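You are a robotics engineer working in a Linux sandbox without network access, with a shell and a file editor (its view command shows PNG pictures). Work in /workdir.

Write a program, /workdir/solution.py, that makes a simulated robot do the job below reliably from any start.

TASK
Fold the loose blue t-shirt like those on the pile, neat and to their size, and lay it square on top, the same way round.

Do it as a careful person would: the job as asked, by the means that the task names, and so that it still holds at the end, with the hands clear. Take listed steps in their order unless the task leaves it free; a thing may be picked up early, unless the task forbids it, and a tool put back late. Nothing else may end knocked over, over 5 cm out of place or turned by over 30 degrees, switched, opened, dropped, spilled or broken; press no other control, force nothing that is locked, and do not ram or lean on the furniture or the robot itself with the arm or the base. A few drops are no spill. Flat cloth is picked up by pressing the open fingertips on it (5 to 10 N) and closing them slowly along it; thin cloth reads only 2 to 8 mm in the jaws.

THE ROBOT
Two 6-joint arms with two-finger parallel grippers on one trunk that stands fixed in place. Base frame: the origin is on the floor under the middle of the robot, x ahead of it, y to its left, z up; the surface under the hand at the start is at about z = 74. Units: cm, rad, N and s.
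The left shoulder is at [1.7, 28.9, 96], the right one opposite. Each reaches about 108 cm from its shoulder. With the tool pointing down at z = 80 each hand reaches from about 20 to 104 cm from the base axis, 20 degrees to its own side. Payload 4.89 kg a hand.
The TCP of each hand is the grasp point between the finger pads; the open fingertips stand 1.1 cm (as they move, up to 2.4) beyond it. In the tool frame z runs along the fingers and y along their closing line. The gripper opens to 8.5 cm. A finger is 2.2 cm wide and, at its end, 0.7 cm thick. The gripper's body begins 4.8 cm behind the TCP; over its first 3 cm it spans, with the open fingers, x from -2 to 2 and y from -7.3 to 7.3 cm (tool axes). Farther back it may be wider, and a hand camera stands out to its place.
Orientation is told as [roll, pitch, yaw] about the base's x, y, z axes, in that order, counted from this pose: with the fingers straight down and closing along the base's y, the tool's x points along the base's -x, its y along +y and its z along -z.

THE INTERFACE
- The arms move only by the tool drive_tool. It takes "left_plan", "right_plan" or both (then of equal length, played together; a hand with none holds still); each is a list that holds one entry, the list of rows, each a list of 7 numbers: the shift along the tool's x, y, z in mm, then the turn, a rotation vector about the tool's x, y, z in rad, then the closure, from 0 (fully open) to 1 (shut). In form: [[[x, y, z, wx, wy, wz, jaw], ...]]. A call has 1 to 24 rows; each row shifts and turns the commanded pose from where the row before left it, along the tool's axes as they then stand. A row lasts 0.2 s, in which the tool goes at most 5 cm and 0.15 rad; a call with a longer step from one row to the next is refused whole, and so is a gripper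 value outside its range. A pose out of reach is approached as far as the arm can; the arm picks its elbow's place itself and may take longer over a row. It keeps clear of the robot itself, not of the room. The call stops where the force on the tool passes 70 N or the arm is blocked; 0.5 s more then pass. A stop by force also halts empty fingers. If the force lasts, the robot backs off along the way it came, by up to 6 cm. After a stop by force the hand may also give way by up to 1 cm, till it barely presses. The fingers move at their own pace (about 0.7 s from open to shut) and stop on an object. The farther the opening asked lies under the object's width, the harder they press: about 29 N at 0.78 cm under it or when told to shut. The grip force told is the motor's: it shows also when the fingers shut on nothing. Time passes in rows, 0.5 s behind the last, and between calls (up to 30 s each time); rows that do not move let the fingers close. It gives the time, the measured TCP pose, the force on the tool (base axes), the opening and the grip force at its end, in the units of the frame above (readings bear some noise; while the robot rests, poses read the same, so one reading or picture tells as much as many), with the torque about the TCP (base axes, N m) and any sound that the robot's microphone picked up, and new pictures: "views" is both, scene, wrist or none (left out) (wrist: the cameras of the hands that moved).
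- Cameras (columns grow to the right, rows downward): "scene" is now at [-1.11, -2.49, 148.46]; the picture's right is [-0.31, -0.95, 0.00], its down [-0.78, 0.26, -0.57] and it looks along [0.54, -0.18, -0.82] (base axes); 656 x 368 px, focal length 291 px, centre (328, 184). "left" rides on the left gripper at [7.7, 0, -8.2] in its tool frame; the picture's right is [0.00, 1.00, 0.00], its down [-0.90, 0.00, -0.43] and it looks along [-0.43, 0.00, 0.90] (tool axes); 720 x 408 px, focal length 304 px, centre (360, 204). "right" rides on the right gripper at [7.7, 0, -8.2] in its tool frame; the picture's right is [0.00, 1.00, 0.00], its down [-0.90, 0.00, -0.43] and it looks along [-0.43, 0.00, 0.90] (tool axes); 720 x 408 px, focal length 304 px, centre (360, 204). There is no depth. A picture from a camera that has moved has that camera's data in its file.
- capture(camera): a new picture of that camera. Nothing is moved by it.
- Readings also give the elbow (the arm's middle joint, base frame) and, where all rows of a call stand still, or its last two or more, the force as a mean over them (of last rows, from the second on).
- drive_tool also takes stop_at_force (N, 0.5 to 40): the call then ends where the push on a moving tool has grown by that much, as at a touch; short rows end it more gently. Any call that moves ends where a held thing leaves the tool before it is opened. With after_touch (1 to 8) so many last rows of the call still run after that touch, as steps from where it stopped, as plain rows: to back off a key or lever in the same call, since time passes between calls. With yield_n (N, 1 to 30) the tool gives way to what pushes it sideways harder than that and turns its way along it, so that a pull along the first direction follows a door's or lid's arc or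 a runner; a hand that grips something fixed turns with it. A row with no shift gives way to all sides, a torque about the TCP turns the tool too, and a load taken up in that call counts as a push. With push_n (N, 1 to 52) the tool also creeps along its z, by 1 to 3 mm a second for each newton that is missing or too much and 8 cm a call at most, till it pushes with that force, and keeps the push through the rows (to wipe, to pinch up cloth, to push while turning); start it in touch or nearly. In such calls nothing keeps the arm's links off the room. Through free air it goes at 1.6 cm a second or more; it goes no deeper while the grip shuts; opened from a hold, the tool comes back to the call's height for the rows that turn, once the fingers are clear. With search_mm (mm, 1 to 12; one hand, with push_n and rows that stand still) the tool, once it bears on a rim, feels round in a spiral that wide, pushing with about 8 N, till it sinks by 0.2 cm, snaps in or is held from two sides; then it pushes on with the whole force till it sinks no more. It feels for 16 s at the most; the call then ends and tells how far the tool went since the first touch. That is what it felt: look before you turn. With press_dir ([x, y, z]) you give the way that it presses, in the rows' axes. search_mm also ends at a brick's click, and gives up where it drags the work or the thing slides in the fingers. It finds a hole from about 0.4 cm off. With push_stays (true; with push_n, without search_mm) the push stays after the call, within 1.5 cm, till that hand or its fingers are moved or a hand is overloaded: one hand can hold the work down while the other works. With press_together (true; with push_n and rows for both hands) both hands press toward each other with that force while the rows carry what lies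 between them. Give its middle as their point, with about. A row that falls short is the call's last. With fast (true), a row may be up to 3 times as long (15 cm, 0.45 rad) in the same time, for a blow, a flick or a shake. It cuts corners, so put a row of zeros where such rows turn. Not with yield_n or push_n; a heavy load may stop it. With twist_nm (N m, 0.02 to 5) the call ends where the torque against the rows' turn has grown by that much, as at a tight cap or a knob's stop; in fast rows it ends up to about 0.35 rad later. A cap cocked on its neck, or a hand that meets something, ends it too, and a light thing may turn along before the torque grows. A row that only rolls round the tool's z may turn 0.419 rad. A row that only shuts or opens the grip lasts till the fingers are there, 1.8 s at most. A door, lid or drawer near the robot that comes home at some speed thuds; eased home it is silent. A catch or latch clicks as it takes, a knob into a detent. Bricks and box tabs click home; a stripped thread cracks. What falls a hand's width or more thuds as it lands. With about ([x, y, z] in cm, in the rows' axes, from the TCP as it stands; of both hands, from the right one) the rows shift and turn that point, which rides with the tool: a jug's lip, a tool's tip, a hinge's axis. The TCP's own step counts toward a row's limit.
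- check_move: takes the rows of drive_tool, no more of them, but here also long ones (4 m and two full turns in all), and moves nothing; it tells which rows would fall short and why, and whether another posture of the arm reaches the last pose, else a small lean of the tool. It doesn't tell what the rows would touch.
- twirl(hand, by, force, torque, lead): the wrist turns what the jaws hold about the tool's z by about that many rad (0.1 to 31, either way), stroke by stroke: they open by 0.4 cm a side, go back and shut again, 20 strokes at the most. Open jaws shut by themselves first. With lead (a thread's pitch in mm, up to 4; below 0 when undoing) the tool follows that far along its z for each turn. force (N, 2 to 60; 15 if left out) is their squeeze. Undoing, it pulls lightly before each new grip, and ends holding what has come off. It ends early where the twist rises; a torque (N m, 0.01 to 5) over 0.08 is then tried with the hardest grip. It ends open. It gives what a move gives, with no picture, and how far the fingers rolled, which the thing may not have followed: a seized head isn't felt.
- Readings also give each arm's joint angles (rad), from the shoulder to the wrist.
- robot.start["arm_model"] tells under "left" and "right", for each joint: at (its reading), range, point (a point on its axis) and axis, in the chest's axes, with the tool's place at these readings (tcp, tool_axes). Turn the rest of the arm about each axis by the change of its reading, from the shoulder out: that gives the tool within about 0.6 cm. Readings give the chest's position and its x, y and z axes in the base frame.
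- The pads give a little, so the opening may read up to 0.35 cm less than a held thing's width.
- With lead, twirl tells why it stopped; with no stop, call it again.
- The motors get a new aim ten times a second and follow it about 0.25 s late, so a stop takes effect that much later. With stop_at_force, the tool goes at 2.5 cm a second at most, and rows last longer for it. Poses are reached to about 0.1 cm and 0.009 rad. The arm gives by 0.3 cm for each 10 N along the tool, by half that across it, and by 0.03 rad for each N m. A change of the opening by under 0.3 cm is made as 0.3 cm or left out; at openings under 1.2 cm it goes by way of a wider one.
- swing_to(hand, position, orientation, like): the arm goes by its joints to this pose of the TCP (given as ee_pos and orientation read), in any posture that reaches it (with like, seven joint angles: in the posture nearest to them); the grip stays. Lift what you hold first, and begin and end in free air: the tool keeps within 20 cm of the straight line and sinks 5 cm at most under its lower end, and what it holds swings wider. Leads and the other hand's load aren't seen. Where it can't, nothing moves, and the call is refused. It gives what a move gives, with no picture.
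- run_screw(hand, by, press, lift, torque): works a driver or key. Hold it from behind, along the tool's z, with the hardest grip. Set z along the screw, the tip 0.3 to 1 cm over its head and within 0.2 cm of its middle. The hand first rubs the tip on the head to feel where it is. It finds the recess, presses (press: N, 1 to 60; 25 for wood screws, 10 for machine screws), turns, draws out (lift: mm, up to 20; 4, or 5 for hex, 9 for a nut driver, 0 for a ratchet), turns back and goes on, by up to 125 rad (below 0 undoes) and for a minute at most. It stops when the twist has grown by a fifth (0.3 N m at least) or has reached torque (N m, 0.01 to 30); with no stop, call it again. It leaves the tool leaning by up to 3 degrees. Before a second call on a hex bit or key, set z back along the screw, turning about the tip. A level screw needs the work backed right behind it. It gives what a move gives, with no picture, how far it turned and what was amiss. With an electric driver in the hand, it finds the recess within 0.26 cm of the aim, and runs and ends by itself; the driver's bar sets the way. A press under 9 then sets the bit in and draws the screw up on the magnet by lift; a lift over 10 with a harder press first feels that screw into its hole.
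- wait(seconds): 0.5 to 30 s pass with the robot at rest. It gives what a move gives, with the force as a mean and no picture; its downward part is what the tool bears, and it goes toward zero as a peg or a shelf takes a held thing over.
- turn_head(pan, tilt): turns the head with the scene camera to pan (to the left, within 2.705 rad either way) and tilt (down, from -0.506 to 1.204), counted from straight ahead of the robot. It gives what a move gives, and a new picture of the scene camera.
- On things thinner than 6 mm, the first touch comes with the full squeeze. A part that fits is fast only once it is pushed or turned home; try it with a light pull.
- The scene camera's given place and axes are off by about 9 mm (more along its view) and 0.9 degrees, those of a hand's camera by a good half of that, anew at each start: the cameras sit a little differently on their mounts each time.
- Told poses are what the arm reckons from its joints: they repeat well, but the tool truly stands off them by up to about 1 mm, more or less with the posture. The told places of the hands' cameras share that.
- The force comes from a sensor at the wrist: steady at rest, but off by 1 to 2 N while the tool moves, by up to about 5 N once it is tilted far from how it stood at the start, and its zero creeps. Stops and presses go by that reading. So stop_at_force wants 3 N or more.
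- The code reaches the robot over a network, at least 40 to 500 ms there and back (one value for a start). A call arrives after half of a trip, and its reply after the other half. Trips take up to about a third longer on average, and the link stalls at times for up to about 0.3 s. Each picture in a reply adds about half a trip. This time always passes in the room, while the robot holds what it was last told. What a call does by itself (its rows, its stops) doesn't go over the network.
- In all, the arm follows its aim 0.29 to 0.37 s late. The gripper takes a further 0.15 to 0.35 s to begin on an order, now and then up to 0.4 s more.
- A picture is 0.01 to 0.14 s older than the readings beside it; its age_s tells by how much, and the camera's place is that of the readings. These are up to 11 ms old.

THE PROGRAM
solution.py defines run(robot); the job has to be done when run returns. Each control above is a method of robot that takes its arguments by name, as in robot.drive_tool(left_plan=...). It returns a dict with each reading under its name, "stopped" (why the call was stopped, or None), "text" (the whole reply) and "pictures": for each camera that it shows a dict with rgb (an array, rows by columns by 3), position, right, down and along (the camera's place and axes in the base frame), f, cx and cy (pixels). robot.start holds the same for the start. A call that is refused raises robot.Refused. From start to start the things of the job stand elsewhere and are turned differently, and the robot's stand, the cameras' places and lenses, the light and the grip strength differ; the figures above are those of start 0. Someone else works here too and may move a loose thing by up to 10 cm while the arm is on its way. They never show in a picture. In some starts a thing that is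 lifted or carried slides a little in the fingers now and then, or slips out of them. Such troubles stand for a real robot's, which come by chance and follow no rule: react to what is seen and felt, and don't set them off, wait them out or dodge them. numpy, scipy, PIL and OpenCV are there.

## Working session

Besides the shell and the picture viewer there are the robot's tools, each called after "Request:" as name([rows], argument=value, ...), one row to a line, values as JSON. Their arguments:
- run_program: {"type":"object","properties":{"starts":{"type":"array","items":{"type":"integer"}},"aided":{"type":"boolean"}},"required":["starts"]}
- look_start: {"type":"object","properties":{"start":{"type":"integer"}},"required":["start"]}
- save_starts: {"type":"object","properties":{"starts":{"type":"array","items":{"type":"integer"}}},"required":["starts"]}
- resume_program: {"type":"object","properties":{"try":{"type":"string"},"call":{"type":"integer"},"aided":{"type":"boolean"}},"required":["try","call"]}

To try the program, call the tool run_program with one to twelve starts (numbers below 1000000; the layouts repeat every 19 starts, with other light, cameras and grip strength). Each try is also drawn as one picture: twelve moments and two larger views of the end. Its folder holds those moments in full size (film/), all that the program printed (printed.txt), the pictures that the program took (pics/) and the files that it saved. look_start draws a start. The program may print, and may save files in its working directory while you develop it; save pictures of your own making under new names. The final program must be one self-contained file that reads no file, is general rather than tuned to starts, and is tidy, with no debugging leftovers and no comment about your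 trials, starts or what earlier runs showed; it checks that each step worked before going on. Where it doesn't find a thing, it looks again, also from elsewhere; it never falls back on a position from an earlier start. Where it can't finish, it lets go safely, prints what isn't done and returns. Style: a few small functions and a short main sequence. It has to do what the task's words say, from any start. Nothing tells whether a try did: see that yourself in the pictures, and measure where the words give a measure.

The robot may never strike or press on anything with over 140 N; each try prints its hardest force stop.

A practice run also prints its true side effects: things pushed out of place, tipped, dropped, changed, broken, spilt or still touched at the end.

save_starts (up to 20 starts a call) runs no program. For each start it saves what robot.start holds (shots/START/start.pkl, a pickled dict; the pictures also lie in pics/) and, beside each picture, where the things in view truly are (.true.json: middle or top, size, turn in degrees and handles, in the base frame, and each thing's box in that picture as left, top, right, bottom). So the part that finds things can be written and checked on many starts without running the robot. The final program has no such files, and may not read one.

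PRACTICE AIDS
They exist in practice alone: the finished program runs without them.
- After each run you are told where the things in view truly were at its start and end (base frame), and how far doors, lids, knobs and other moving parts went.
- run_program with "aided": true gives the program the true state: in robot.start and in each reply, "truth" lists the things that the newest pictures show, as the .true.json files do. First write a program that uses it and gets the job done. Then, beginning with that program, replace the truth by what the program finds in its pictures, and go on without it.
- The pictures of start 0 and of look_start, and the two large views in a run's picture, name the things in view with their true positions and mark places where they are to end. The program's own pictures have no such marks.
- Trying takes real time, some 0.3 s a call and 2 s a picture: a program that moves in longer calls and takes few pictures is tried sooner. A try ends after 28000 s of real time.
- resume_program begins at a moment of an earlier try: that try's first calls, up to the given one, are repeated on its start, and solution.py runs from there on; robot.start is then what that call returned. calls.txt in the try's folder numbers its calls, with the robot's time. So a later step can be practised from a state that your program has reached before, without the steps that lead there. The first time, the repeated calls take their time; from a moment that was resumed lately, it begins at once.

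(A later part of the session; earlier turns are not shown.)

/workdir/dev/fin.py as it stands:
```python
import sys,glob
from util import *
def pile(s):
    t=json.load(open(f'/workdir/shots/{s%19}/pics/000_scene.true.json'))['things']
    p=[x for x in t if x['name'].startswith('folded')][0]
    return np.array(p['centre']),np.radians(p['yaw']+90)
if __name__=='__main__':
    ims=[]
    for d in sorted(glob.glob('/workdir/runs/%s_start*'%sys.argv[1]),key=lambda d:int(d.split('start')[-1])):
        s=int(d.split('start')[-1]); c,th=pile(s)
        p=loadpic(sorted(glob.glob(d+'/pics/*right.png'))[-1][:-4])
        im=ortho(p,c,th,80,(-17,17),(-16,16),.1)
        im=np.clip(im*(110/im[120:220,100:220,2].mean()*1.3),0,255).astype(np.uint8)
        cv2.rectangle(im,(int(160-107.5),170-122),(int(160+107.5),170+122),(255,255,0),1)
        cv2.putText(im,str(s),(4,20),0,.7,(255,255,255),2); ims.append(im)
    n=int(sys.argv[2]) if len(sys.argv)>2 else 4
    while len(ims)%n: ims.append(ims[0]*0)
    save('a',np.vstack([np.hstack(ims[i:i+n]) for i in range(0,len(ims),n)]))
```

```bash
cd /workdir/dev && python stats.py 017
```

```text
285/0  1.5 |strip 19.5 |hem 11,4 11,-8 neck 11.1,-0.0 top 81.8 far -11.1 11.9 =23.1 |w 52/40 52/49 76/79>72/79 |u -11.7 12.5 v -11.5 12.0 wf 19.7
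286/1  3.0 |strip 19.2 |hem 12,6 12,-8 neck 11.6,-1.0 top 81.6 far -11.6 10.2 =21.8 |w 53/48 53/53 67/81>64/81 |u -12.1 12.8 v -11.9 10.8 wf 19.7
287/2  4.5 |strip 18.8 |hem 11,5 12,-6 neck 11.0,0.9 top 81.6 far -11.0 11.7 =22.7 |w 39/39 44/44 75/81>73/75 |u -12.2 12.3 v -10.5 11.6 wf 19.0
289/4  1.5 |strip 18.9 |hem 11,4 11,-9 neck 11.1,0.2 top 81.4 far -11.8 9.9 =21.7 |w 47/40 50/40 72/72>72/72 |u -12.1 12.5 v -11.5 10.9 wf 19.1
291/6  3.0 |strip 19.5 |hem 11,5 11,-9 neck 11.0,0.8 top 81.3 far -10.3 10.6 =20.9 |w 53/53 48/44 77/68>77/64 |u -12.2 12.4 v -11.7 12.2 wf 20.0
293/8  4.5 |strip 19.5 |hem 11,4 11,-7 neck 11.4,0.4 top 81.5 far -10.9 10.8 =21.7 |w 31/51 31/51 66/74>62/70 |u -11.9 12.4 v -11.0 11.4 wf 19.9
294/9  1.5 |strip 19.6 |hem 10,4 11,-10 neck 10.6,1.0 top 81.8 far -11.2 11.9 =23.1 |w 48/57 44/44 71/71>67/71 |u -12.1 11.7 v -11.0 12.2 wf 20.0
295/10 3.0 |strip 19.4 |hem 11,4 11,-8 neck 11.1,0.2 top 81.7 far -11.0 11.0 =22.0 |w 47/53 47/53 84/71>81/71 |u -12.4 12.4 v -11.9 11.0 wf 19.9
296/11 4.5 |strip 19.1 |hem 11,5 12,-7 neck 11.3,0.1 top 81.7 far -11.4 11.1 =22.5 |w 36/44 48/44 76/72>72/72 |u -12.2 12.5 v -11.1 11.2 wf 19.7
299/14 1.5 |strip 19.7 |hem 10,3 11,-7 neck 11.0,0.1 top 81.7 far -12.0 11.6 =23.5 |w 73/49 53/49 66/66>66/66 |u -11.8 12.0 v -11.8 11.7 wf 20.1
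301/16 3.0 |strip 19.0 |hem 11,5 12,-5 neck 11.2,0.4 top 81.8 far -10.5 11.5 =22.0 |w 44/41 48/44 75/65>71/65 |u -12.3 12.2 v -11.3 11.4 wf 19.3
302/17 4.5 |strip 18.6 |hem 11,4 11,-8 neck 11.1,-0.4 top 81.9 far -11.8 10.0 =21.7 |w 48/40 32/48 79/76>76/76 |u -12.3 12.3 v -11.7 10.2 wf 19.0
```

View /workdir/my/a.png

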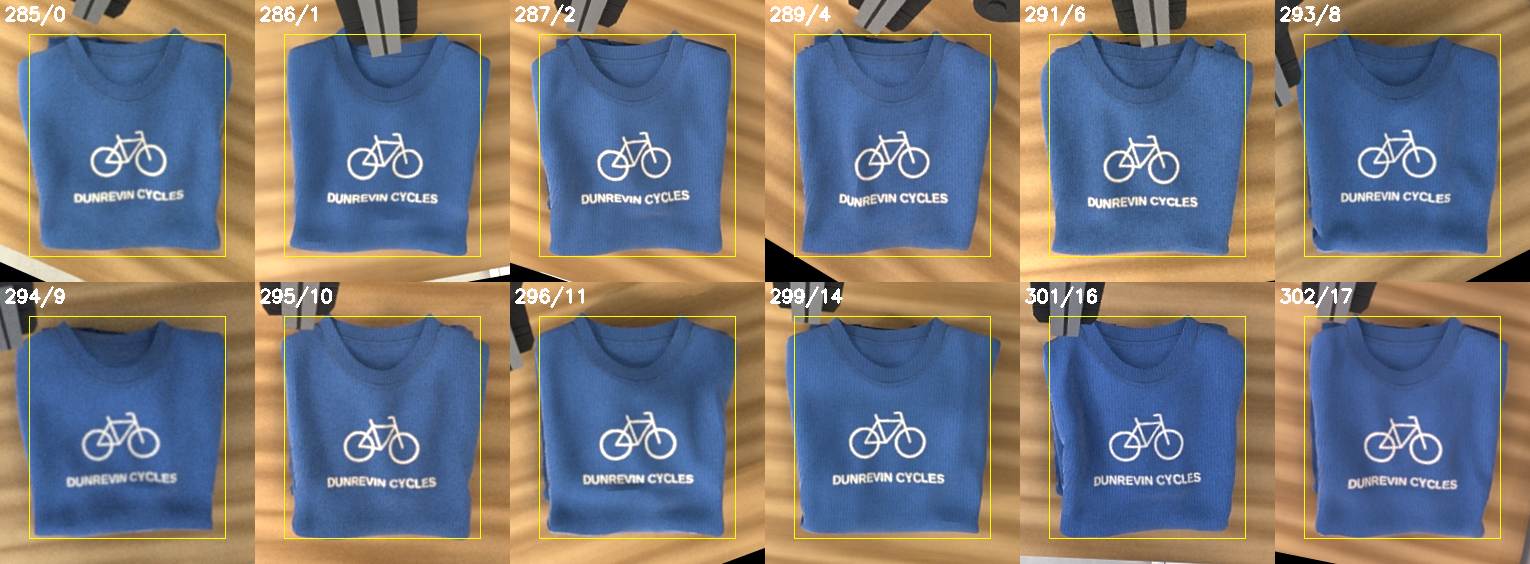

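```bash
cd /workdir/runs && for d in 013_* 014_* 017_*; do echo -n "$d: "; grep -B3 'lay_on_pile' $d/log.txt >/dev/null; awk '/measure_pile/{mp=$0} /search|fit /{last2=last; last=$0} /lay_on_pile/{print substr(mp,18,60) " || " substr(last,8,90)}' $d/log.txt; done; tail -30 017_start285/log.txt | cut -c1-200
```

```text
013_start247: mid[ 46.17 -52.63  77.4 ] yaw22.4 size[22.58 20.15] open() m ||  mid[ 46.38 -52.66  77.4 ] yaw21.1 size[22.58 20.15] open() match0.96
013_start248: mid[ 40.85 -47.05  77.  ] yaw-12.5 size[22.7  20.53] open()  ||  mid[ 40.95 -47.32  77.  ] yaw-13.2 size[22.7  20.53] open() match0.99
013_start249: mid[ 42.22 -43.84  77.5 ] yaw16.6 size[22.52 20.07] open() m ||  mid[ 42.59 -43.9   77.5 ] yaw14.8 size[22.52 20.07] open() match0.96
013_start250: mid[ 52.8  -49.57  77.7 ] yaw-0.9 size[22.25 20.04] open() m ||  mid[ 70.  -84.   77.7] yaw-5.5 size[22.25 20.04] open() match0.00
013_start251: mid[ 49.45 -45.32  77.8 ] yaw30.1 size[22.5  20.01] open() m ||  mid[ 49.78 -45.31  77.8 ] yaw29.0 size[22.5  20.01] open() match0.98
013_start253: mid[ 44.08 -47.21  77.6 ] yaw-11.7 size[22.34 20.23] open()  ||  mid[ 54.  -84.   77.6] yaw-2.6 size[22.34 20.23] open() match0.00
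013_start254: mid[ 43.18 -46.93  77.5 ] yaw-6.7 size[22.27 20.11] open() m ||  mid[ 56.  -84.   77.5] yaw2.5 size[22.27 20.11] open() match0.00
013_start256: mid[ 53.01 -41.01  77.7 ] yaw-11.4 size[22.24 20.11] open()  ||  mid[ 66.  -85.   77.7] yaw-2.2 size[22.24 20.11] open() match0.00
013_start257: mid[ 41.38 -40.48  77.6 ] yaw-2.4 size[22.38 20.13] open() m ||  mid[ 41.65 -40.58  77.6 ] yaw-3.5 size[22.38 20.13] open() match0.96
013_start261: mid[ 58.36 -40.79  77.3 ] yaw3.6 size[22.54 20.3 ] open() ma ||  mid[ 58.36 -40.91  77.3 ] yaw3.2 size[22.54 20.3 ] open() match1.00
013_start263: mid[ 40.11 -46.3   77.6 ] yaw0.9 size[22.3  20.07] open() ma ||  mid[ 40.44 -46.54  77.6 ] yaw-0.5 size[22.3  20.07] open() match0.96
013_start265: mid[ 47.3  -50.32  77.  ] yaw-8.3 size[22.56 20.36] open() m ||  mid[ 63. -85.  77.] yaw-3.7 size[22.56 20.36] open() match0.00
014_start266: mid[ 46.22 -52.65  77.3 ] yaw23.5 size[22.5  20.06] open() m ||  mid[ 46.38 -52.76  77.3 ] yaw21.0 size[22.5  20.06] open() match0.94
014_start269: mid[ 52.8  -49.62  77.7 ] yaw1.0 size[22.4  20.16] open() ma ||  mid[ 52.8 -49.8  77.7] yaw-1.7 size[22.4  20.16] open() match0.99
014_start271: mid[ 50.72 -39.52  77.8 ] yaw25.0 size[22.47 19.94] open() m ||  mid[ 50.86 -39.47  77.8 ] yaw21.6 size[22.47 19.94] open() match0.96
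014_start273: mid[ 43.23 -46.96  77.5 ] yaw-3.9 size[22.3  20.34] open() m ||  mid[ 43.38 -47.15  77.5 ] yaw-7.0 size[22.3  20.34] open() match0.98
014_start274: mid[ 52.61 -43.41  77.3 ] yaw-26.1 size[22.19 20.25] open()  ||  mid[ 52.45 -43.8   77.3 ] yaw-27.7 size[22.19 20.25] open() match0.97
014_start277: mid[ 59.43 -35.93  77.5 ] yaw-19.9 size[22.17 20.08] open()  ||  mid[ 59.37 -36.22  77.5 ] yaw-22.6 size[22.17 20.08] open() match0.98
014_start278: mid[ 48.47 -60.17  77.3 ] yaw14.4 size[22.46 20.19] open() m ||  mid[ 48.5  -60.71  77.3 ] yaw12.3 size[22.46 20.19] open() match0.97
014_start279: mid[ 48.98 -50.93  77.9 ] yaw-17.2 size[22.18 20.03] open()  ||  mid[ 49.05 -51.14  77.9 ] yaw-20.1 size[22.18 20.03] open() match0.97
014_start280: mid[ 58.38 -40.86  77.6 ] yaw5.5 size[22.31 20.02] open() ma ||  mid[ 58.61 -40.99  77.6 ] yaw2.3 size[22.31 20.02] open() match0.97
014_start281: mid[ 38.63 -48.33  77.5 ] yaw1.4 size[22.51 20.3 ] open() ma ||  mid[ 38.93 -48.53  77.5 ] yaw-2.2 size[22.51 20.3 ] open() match0.95
014_start283: mid[ 45.32 -53.16  77.5 ] yaw12.0 size[22.49 20.25] open() m ||  mid[ 45.39 -53.38  77.5 ] yaw9.4 size[22.49 20.25] open() match0.97
014_start284: mid[ 47.39 -50.37  77.8 ] yaw-6.4 size[22.18 20.05] open() m ||  mid[ 47.47 -50.56  77.8 ] yaw-9.4 size[22.18 20.05] open() match0.97
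017_start285: mid[ 46.24 -52.5   77.4 ] yaw23.7 size[22.54 20.07] open() m ||  mid[ 46.45 -52.67  77.4 ] yaw20.7 size[22.54 20.07] open() match0.96
017_start286: mid[ 41.08 -47.06  77.6 ] yaw-10.2 size[22.3  20.18] open()  ||  mid[ 41.31 -47.36  77.6 ] yaw-13.3 size[22.3  20.18] open() match0.99
017_start287: mid[ 42.16 -43.55  77.4 ] yaw17.9 size[22.5  20.12] open() m ||  mid[ 42.44 -43.79  77.4 ] yaw14.5 size[22.5  20.12] open() match0.96
017_start289: mid[ 49.42 -45.3   77.3 ] yaw31.3 size[22.64 20.2 ] open() m ||  mid[ 49.72 -45.55  77.3 ] yaw29.3 size[22.64 20.2 ] open() match0.96
017_start291: mid[ 44.14 -47.15  77.3 ] yaw-9.2 size[22.55 20.53] open() m ||  mid[ 44.18 -47.34  77.3 ] yaw-11.8 size[22.55 20.53] open() match1.00
017_start293: mid[ 52.62 -43.26  77.6 ] yaw-26.1 size[22.15 20.17] open()  ||  mid[ 52.57 -43.65  77.6 ] yaw-29.6 size[22.15 20.17] open() match0.95
017_start294: mid[ 52.87 -40.77  77.6 ] yaw-9.9 size[22.18 20.2 ] open() m ||  mid[ 52.96 -41.12  77.6 ] yaw-12.2 size[22.18 20.2 ] open() match0.99
017_start295: mid[ 41.29 -40.56  77.6 ] yaw-0.1 size[22.45 20.31] open() m ||  mid[ 41.49 -40.78  77.6 ] yaw-3.9 size[22.45 20.31] open() match0.95
017_start296: mid[ 59.48 -35.79  77.7 ] yaw-20.2 size[22.24 20.12] open()  ||  mid[ 59.36 -36.13  77.7 ] yaw-23.4 size[22.24 20.12] open() match0.96
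017_start299: mid[ 58.39 -40.66  77.2 ] yaw5.2 size[22.51 20.31] open() ma ||  mid[ 58.49 -40.89  77.2 ] yaw2.7 size[22.51 20.31] open() match0.99
017_start301: mid[ 40.04 -46.25  77.3 ] yaw3.0 size[22.4  20.26] open() ma ||  mid[ 40.26 -46.51  77.3 ] yaw-0.2 size[22.4  20.26] open() match0.96
017_start302: mid[ 45.41 -53.34  77.6 ] yaw11.8 size[22.33 19.99] open() m ||  mid[ 45.73 -53.47  77.6 ] yaw8.5 size[22.33 19.99] open() match0.97
18 t=68.0/483  l p[75.  -5.4 77.4] o[ 0.   -0.    0.15] F[0. 0. 1.] w2.45 | r p[ 35.4 -11.2  77.4] o[ 0.   -0.    0.15] F[ 0. -0.  0.] w2.52
19 t=69.9/494  l p[75.2 -7.4 86.4] o[ 0.   -0.    0.15] F[ 0. -0.  0.] w2.45 | r p[ 35.5 -13.4  86.3] o[ 0.14 -0.06  0.14] F[-0. -0.  0.] w2.52
20 t=71.7/497  l p[71.4  4.1 96.4] o[-0.   -0.    0.15] F[ 0. -0. -0.] w2.45 | r p[36.6 -6.2 96.4] o[-0.   -0.    0.15] F[-0. -1. -0.] w2.52
    TRUE shirt mid [55.73  0.02] yaw 8.7 top 76.4
    search mid[55.   0.  74.9] yaw8.6 size[50.   20.07] open() match0.00
    fit mid[55.3   0.24 74.9 ] yaw9.2 size[48.47 19.51] open() match1.00
    look_at_shirt mid[55.3   0.24 74.9 ] yaw9.2 size[48.47 19.51] open() match1.00
21 t=75.6/501  l p[52.6 16.8 90.5] o[-0.   -0.05 -1.41] F[ 1. -0.  0.] w2.45 | r p[ 58.  -16.4  90.4] o[ 0.   -0.05  1.73] F[ 0.  0. -0.] w2.52
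22 t=77.6/508  l p[54.2  7.  77.1] o[ 0.   -0.05 -1.42] F[0. 0. 0.] w5.36 | r p[56.4 -6.5 77.1] o[ 0.   -0.05  1.73] F[ 0. -0.  1.] w5.33
    TRUE shirt mid [55.73  0.02] yaw 8.7 top 76.4
    fit mid[55.32  0.14 74.9 ] yaw8.8 size[48.47 19.51] open() match1.00
23 t=87.7/643 push l p[54.2  7.  76.8] o[ 0.   -0.05 -1.42] F[ 0. -2.  7.] w0.76 | r p[56.4 -6.5 76.9] o[-0.01 -0.05  1.74] F[-0.  0.  7.] w0.79
24 t=92.6/697  l p[ 74.   10.4 105.1] o[-0.01 -0.05 -1.41] F[-0. -1. -1.] w0.72 | r p[ 76.3  -3.6 105. ] o[ 0.01 -0.05  1.72] F[-0.  1. -0.] w0.79
25 t=97.7/745  l p[ 55.6 -38.6 105.3] o[ 0.01 -0.41 -1.16] F[ 1. -2. -0.] w0.72 | r p[ 61.7 -51.9 105.8] o[0.   0.15 1.98] F[-0.  2. -0.] w0.79
    TRUE shirt mid [ 60.6  -47.16] yaw 53.0 top 106.1
    TRUE pile [46.0, -52.5, 77.1] 24.0
    search mid[ 46.  -52.   77.4] yaw23.7 size[22.54 20.07] open() match0.97
    fit mid[ 46.45 -52.67  77.4 ] yaw20.7 size[22.54 20.07] open() match0.96
26 t=102.8/794  l p[ 35.4 -48.5  81.7] o[-0.52 -0.39 -1.05] F[2. 1. 3.] w0.72 | r p[ 40.9 -62.   81.8] o[0.35 0.15 2.02] F[1. 2. 2.] w0.79
27 t=105.7/817  l p[ 35.4 -48.5  81.8] o[-0.52 -0.39 -1.05] F[-1.  0.  1.] w2.52 | r p[ 40.8 -62.   81.8] o[0.35 0.15 2.02] F[-1. -0.  2.] w2.52
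28 t=107.6/827  l p[ 34.3 -48.8  90. ] o[-0.53 -0.38 -1.06] F[-0.  1. -2.] w2.52 | r p[ 39.8 -62.2  90.7] o[0.35 0.15 2.01] F[-0. -1. -1.] w2.48
    lay_on_pile mid[ 46.24 -52.5   77.4 ] yaw23.7 size[22.54 20.07] open() match0.97
29 t=111.2/829  l p[ 47.9   5.  106.1] o[-0.01  0.    0.  ] F[ 1. -0.  0.] w0.00 | r p[ 39.8 -62.2  90.7] o[0.35 0.15 2.01] F[ 0. -0. -1.] w2.48
30 t=114.9/832  l p[ 48.    5.1 106.1] o[-0.01  0.   -0.  ] F[ 1. -0.  0.] w0.00 | r p[ 55.3 -54.6 103.3] o[-0.    0.45 -0.01] F[-1.  0. -0.] w0.00
    TRUE shirt mid [ 56.56 -48.87] yaw 112.6 top 81.8
    TRUE pile [46.0, -52.5, 77.1] 24.0
31 t=116.6/833  l p[ 48.    5.1 106.1] o[-0.01  0.   -0.  ] F[0. 0. 0.] w0.00 | r p[ 55.2 -42.5 103.5] o[0.   0.44 0.01] F[-1. -0. -0.] w0.00
    TRUE shirt mid [ 56.56 -48.87] yaw 112.6 top 81.8
    TRUE pile [46.0, -52.5, 77.1] 24.0
    fit mid[ 45.98 -52.54  80.4 ] yaw23.4 size[22.84 20.99] open() match0.89
```

```bash
cd /workdir/dev && cat fake.py cal.py util.py fin.py | head -150; cat ../runs/017_start285/calls.txt | cut -c1-150; ls ../runs/017_start285 ../runs/017_start285/pics
```

```text
import sys,json,pickle,inspect,numpy as np
from multiprocessing import Pool
import main as M
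from main import *
import kin
from fin import pile as tp
np.set_printoptions(precision=1,suppress=True,linewidth=220)
W=json.load(open('/workdir/dev/walls.json'))
class Fake:
    class Refused(Exception): pass
    def __init__(s,k):
        s.start=pickle.load(open(f'/workdir/shots/{k}/start.pkl','rb')); s.k=k; s.rec=[]
        s.p={h:np.array(s.start[h+'_ee_pos']) for h in HANDS}; s.R={h:Arms.tool_axes(*s.start[h+'_orientation']) for h in HANDS}
        s.q={h:np.array(s.start[h+'_joint angles']) for h in HANDS}; s.jaw={h:0 for h in HANDS}; s.e={h:0 for h in HANDS}
    def drive_tool(s,views='none',**kw):
        plans={h:kw[h+'_plan'][0] for h in HANDS if h+'_plan' in kw}
        st=[f.function for f in inspect.stack(0)]; tag='>'.join([x for x in st[::-1] if x in ('survey','calibrate','measure_pile','look_at_shirt','fold_side','lift_by_middle','lay_on_pile','check_result','pinch','let_go')])
        n=len(next(iter(plans.values()))); assert n<=24
        for i in range(n):
            moved=False
            for h,rows in plans.items():
                r=np.array(rows[i]); assert np.linalg.norm(r[:3])<=50.01 and np.linalg.norm(r[3:6])<=.1501,(tag,r)
                s.jaw[h]=r[6]
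                if not r[:6].any(): continue
                s.p[h]=s.p[h]+s.R[h]@r[:3]/10; s.R[h]=s.R[h]@Rotation.from_rotvec(r[3:6]).as_matrix(); moved=True
                if i%2==(n-1)%2: s.q[h],s.e[h]=kin.ik(h,s.p[h],s.R[h],s.q[h])
            if moved and i%2==(n-1)%2: s.rec.append((tag,measure(s.q,s.e,s.k),{h:s.p[h].copy() for h in HANDS}))
        out={'stopped':'x' if 'stop_at_force' in kw else None,'pictures':{h:{} for h in plans}}
        for h in HANDS:
            out[h+'_ee_pos']=s.p[h]; out[h+'_orientation']=Rotation.from_matrix(s.R[h]*(-1,1,-1)).as_euler('xyz'); out[h+'_gripper_width']=max(8.5*(1-s.jaw[h]),0.7)
        return out
def measure(q,e,k):
    a,la=kin.skeleton('left',q['left']); b,lb=kin.skeleton('right',q['right'])
    D=np.linalg.norm(a[:,None]-b[None],axis=2); up=np.array([x=='upper' for x in lb]); lf=np.array([x in('fore','upper','elbow') for x in la])
    wy,wx=W[str(k)]
    return dict(wrists=D[~lf][:,~up].min(),upper=D[:,up].min(),fore=D[lf].min(),wall=b[24:72,1].min()-wy,cam=b[72,1]-wy,back=wx-max(a[:,0].max(),b[:,0].max()),
                reach=-max(e.values()),elbow=10*(2.86-q['right'][3]),roll=10*(3.05-max(abs(q[h][6]) for h in HANDS)))
def go(k):
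    t=json.load(open(f'/workdir/shots/{k}/pics/000_scene.true.json'))['things']; T=[x for x in t if x['name']=='blue t-shirt'][0]
    c=np.array(T['own_corners']); hem=(c[0]+c[1])/2; u=np.array(T['neck'])-hem
    S={'shirt':replace(shirt_shape(),middle=hem+u*25/48.4,yaw=np.arctan2(u[1],u[0]),match=1)}
    pc,th=tp(k); pile=Shape(SQUARE*(11.15,10),np.array([pc[0],pc[1],77.4]),th-0.02,match=1)
    M.locate=lambda shapes,*a,**kw:S['shirt'] if len(shapes[0].corners)>4 else replace(pile,middle=level(pile.middle,shapes[0].middle[2]))
    M.search=lambda *a,**kw:pile; M.read_print=lambda *a:pile; M.fit=lambda sh,*a,**kw:replace(sh,match=1,mount_errors=dict.fromkeys(HANDS)); M.remounted=lambda *a:None
    if not hasattr(M,'_t'): M._t=1; M._f=M.fold_side
    def fs(arms,sh,pl):
        r=M._f(arms,sh,pl); d=np.sign((r.middle-sh.middle)@sh.axes[1])
        sides=(-int(d),) if len(sh.open_sides)==2 else ()
        S['shirt']=replace(shirt_shape(sides,9.4),middle=r.middle,yaw=r.yaw,match=1); return r
    M.fold_side=fs; M.print=lambda *a:None
    f=Fake(k); M.fold_and_stack(Arms(f)); return f.rec
LIM=dict(wrists=13,upper=15.5,fore=16.5,wall=9,cam=5,back=8,reach=-0.3,elbow=1,roll=1)
if __name__=='__main__':
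    for a in sys.argv[1:]: exec(a,M.__dict__)
    with Pool() as p: R=p.map(go,range(19))
    for k,rec in enumerate(R):
        out=[]
        for key,lim in LIM.items():
            tags={}
            for tag,m,pos in rec:
                if m[key]<lim and m[key]<tags.get(tag,(99,))[0]: tags[tag]=(m[key],pos)
            out+=['%s %.1f %s@%s'%(key,v,t,pos['right'].round().astype(int)) for t,(v,pos) in tags.items()]
        print(k,' | '.join(out))
    print('min',{key:round(float(min(m[key] for rec in R for _,m,_ in rec)),1) for key in LIM})
import sys,glob,json,time
import main as M
from main import *
from util import loadpic
from fin import pile as tp
from multiprocessing import Pool
np.set_printoptions(precision=2,suppress=True,linewidth=220,sign=' ',floatmode='fixed')
def L(run):
    fs=sorted(glob.glob(f'/workdir/runs/{run}/pics/*[lr][ei][fg]*.png')); G={}
    for f in fs: G.setdefault(f.split('/')[-1][:3],[]).append(dict(loadpic(f[:-4]),hand='left' if 'left' in f else 'right'))
    return [G[k] for k in sorted(G)][1:]
def true_shirt(k):
    t=json.load(open(f'/workdir/shots/{k%19}/pics/000_scene.true.json'))['things']; T=[x for x in t if x['name']=='blue t-shirt'][0]
    c=np.array(T['own_corners']); hem=(c[0]+c[1])/2; u=np.array(T['neck'])-hem
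    return replace(shirt_shape(),middle=hem+u*25/48.4,yaw=np.arctan2(u[1],u[0]))
def err(s,t): return np.r_[(s.middle-t.middle)@t.axes.T,np.degrees(s.yaw-t.yaw)]
def go(a):
    run,idx,W=a; M.WEIGHT=W
    k=int(run.split('start')[1]); P=L(run); T=true_shirt(k)
    s0=locate([shirt_shape()],P[0],around(0,1),stretch=SHIRT_STRETCH)
    t=time.time(); s=fit(s0,sum([P[i] for i in idx],[]),SHIRT_STRETCH,mount=MOUNT_SPREAD); t=time.time()-t
    C=[[remounted(p,s.mount_errors[p['hand']]) for p in g] for g in P]; M.WEIGHT=20
    s2=fit(s,C[6],SHIRT_STRETCH); s3=fit(s,P[6],SHIRT_STRETCH)
    pc,th=tp(k); PT=Shape(SQUARE*(12.2,10.75),np.array([*pc[:2],78.1]),th)
    pics=C[4]+C[5]; p=locate([Shape(SQUARE*11,(TABLE+3)*UP)],pics,around(0),apart_from=s,stretch=PILE_STRETCH); p=fit(read_print(p,pics),pics,PILE_STRETCH)
    return np.r_[err(s3,T),err(s2,T),s2.size,s.match,err(p,PT),p.middle[2],p.size,t],s.mount_errors
if __name__=='__main__':
    runs=sorted(d.split('/')[-1] for d in glob.glob('/workdir/runs/012_*'))
    for idx,W in eval(sys.argv[1]):
        with Pool() as p: R=p.map(go,[(r,idx,W) for r in runs])
        A=np.array([r[0] for r in R]); print(idx,W)
        if len(sys.argv)>2:
            for r,x in zip(runs,R): print(r[-3:],x[0])
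        print('mean',A.mean(0)); print('sd  ',A.std(0))
        E=np.array([e for r in R for e in r[1].values()])*(1,1,1,57,57,57); print('mount mean',E.mean(0),'sd',E.std(0))
import numpy as np, cv2, json, pickle
def loadpic(path):
    p=json.load(open(path+'.json'))
    p={k:(np.array(v) if isinstance(v,list) else v) for k,v in p.items()}
    p['rgb']=cv2.imread(path+'.png')[:,:,::-1].copy()
    return p
def project(p,X):
    d=np.asarray(X,float)-p['position']
    z=d@p['along']
    return np.stack([p['cx']+p['f']*(d@p['right'])/z,p['cy']+p['f']*(d@p['down'])/z],-1)
def ortho(p,o,yaw,z,ur,vr,res=0.1):
    u=np.array([np.cos(yaw),np.sin(yaw)]); v=np.array([-u[1],u[0]])
    U,V=np.meshgrid(np.arange(ur[1],ur[0],-res),np.arange(vr[1],vr[0],-res),indexing='ij')
    X=np.dstack([o[0]+U*u[0]+V*v[0],o[1]+U*u[1]+V*v[1],np.full(U.shape,z)])
    px=project(p,X).astype(np.float32)
    return cv2.remap(p['rgb'],px[...,0]-.5,px[...,1]-.5,cv2.INTER_LINEAR)
def grid(im,ur,vr,res=0.1,step=5):
    im=im.copy()
    ov=im.copy()
    for a in range(int(np.ceil(ur[0]/step))*step,int(ur[1])+1,step):
        r=int(round((ur[1]-a)/res)); cv2.line(ov,(0,r),(im.shape[1],r),(255,255,255),1); cv2.putText(im,str(a),(2,r-2),0,.4,(255,255,0),1);cv2.putText(ov,str(a),(2,r-2),0,.4,(255,255,0),1)
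    for a in range(int(np.ceil(vr[0]/step))*step,int(vr[1])+1,step):
        c=int(round((vr[1]-a)/res)); cv2.line(ov,(c,0),(c,im.shape[0]),(255,255,255),1); cv2.putText(im,str(a),(c+2,12),0,.4,(255,255,0),1);cv2.putText(ov,str(a),(c+2,12),0,.4,(255,255,0),1)
    return cv2.addWeighted(im,.8,ov,.2,0)
def save(n,im): cv2.imwrite('/workdir/my/'+n+'.png',np.ascontiguousarray(im[:,:,::-1]))
import sys,glob
from util import *
def pile(s):
    t=json.load(open(f'/workdir/shots/{s%19}/pics/000_scene.true.json'))['things']
    p=[x for x in t if x['name'].startswith('folded')][0]
    return np.array(p['centre']),np.radians(p['yaw']+90)
if __name__=='__main__':
    ims=[]
    for d in sorted(glob.glob('/workdir/runs/%s_start*'%sys.argv[1]),key=lambda d:int(d.split('start')[-1])):
        s=int(d.split('start')[-1]); c,th=pile(s)
        p=loadpic(sorted(glob.glob(d+'/pics/*right.png'))[-1][:-4])
        im=ortho(p,c,th,80,(-17,17),(-16,16),.1)
        im=np.clip(im*(110/im[120:220,100:220,2].mean()*1.3),0,255).astype(np.uint8)
        cv2.rectangle(im,(int(160-107.5),170-122),(int(160+107.5),170+122),(255,255,0),1)
        cv2.putText(im,str(s),(4,20),0,.7,(255,255,255),2); ims.append(im)
    n=int(sys.argv[2]) if len(sys.argv)>2 else 4
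    while len(ims)%n: ims.append(ims[0]*0)
    save('a',np.vstack([np.hstack(ims[i:i+n]) for i in range(0,len(ims),n)]))
1 2.0 s drive_tool
2 5.8 s drive_tool
3 9.0 s drive_tool
4 12.4 s drive_tool
5 14.1 s drive_tool
6 16.8 s drive_tool
7 19.6 s drive_tool
8 28.5 s drive_tool
9 32.0 s drive_tool
10 36.8 s drive_tool
11 38.5 s drive_tool
12 40.4 s drive_tool
13 42.3 s drive_tool
14 45.0 s drive_tool
15 58.5 s drive_tool
16 62.2 s drive_tool
17 66.1 s drive_tool
18 68.0 s drive_tool
19 69.9 s drive_tool
20 71.7 s drive_tool
21 75.6 s drive_tool
22 77.6 s drive_tool
23 87.7 s drive_tool
24 92.6 s drive_tool
25 97.7 s drive_tool
26 102.8 s drive_tool
27 105.7 s drive_tool
28 107.6 s drive_tool
29 111.2 s drive_tool
30 114.9 s drive_tool
31 116.6 s drive_tool
../runs/017_start285:
calls.txt
film
film.png
log.txt
mount.pkl
pics
printed.txt
solution.py
truth.pkl

../runs/017_start285/pics:
000_left.json
000_left.png
000_right.json
000_right.png
000_scene.json
000_scene.png
001_left.json
001_left.png
001_right.json
001_right.png
002_left.json
002_left.png
002_right.json
002_right.png
004_left.json
004_left.png
004_right.json
004_right.png
005_right.json
005_right.png
007_right.json
007_right.png
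008_left.json
008_left.png
008_right.json
008_right.png
009_left.json
009_left.png
009_right.json
009_right.png
018_left.json
018_left.png
018_right.json
018_right.png
020_left.json
020_left.png
020_right.json
020_right.png
028_left.json
028_left.png
028_right.json
028_right.png
031_left.json
031_left.png
031_right.json
031_right.png
036_left.json
036_left.png
036_right.json
036_right.png
043_right.json
043_right.png
045_right.json
045_right.png
```

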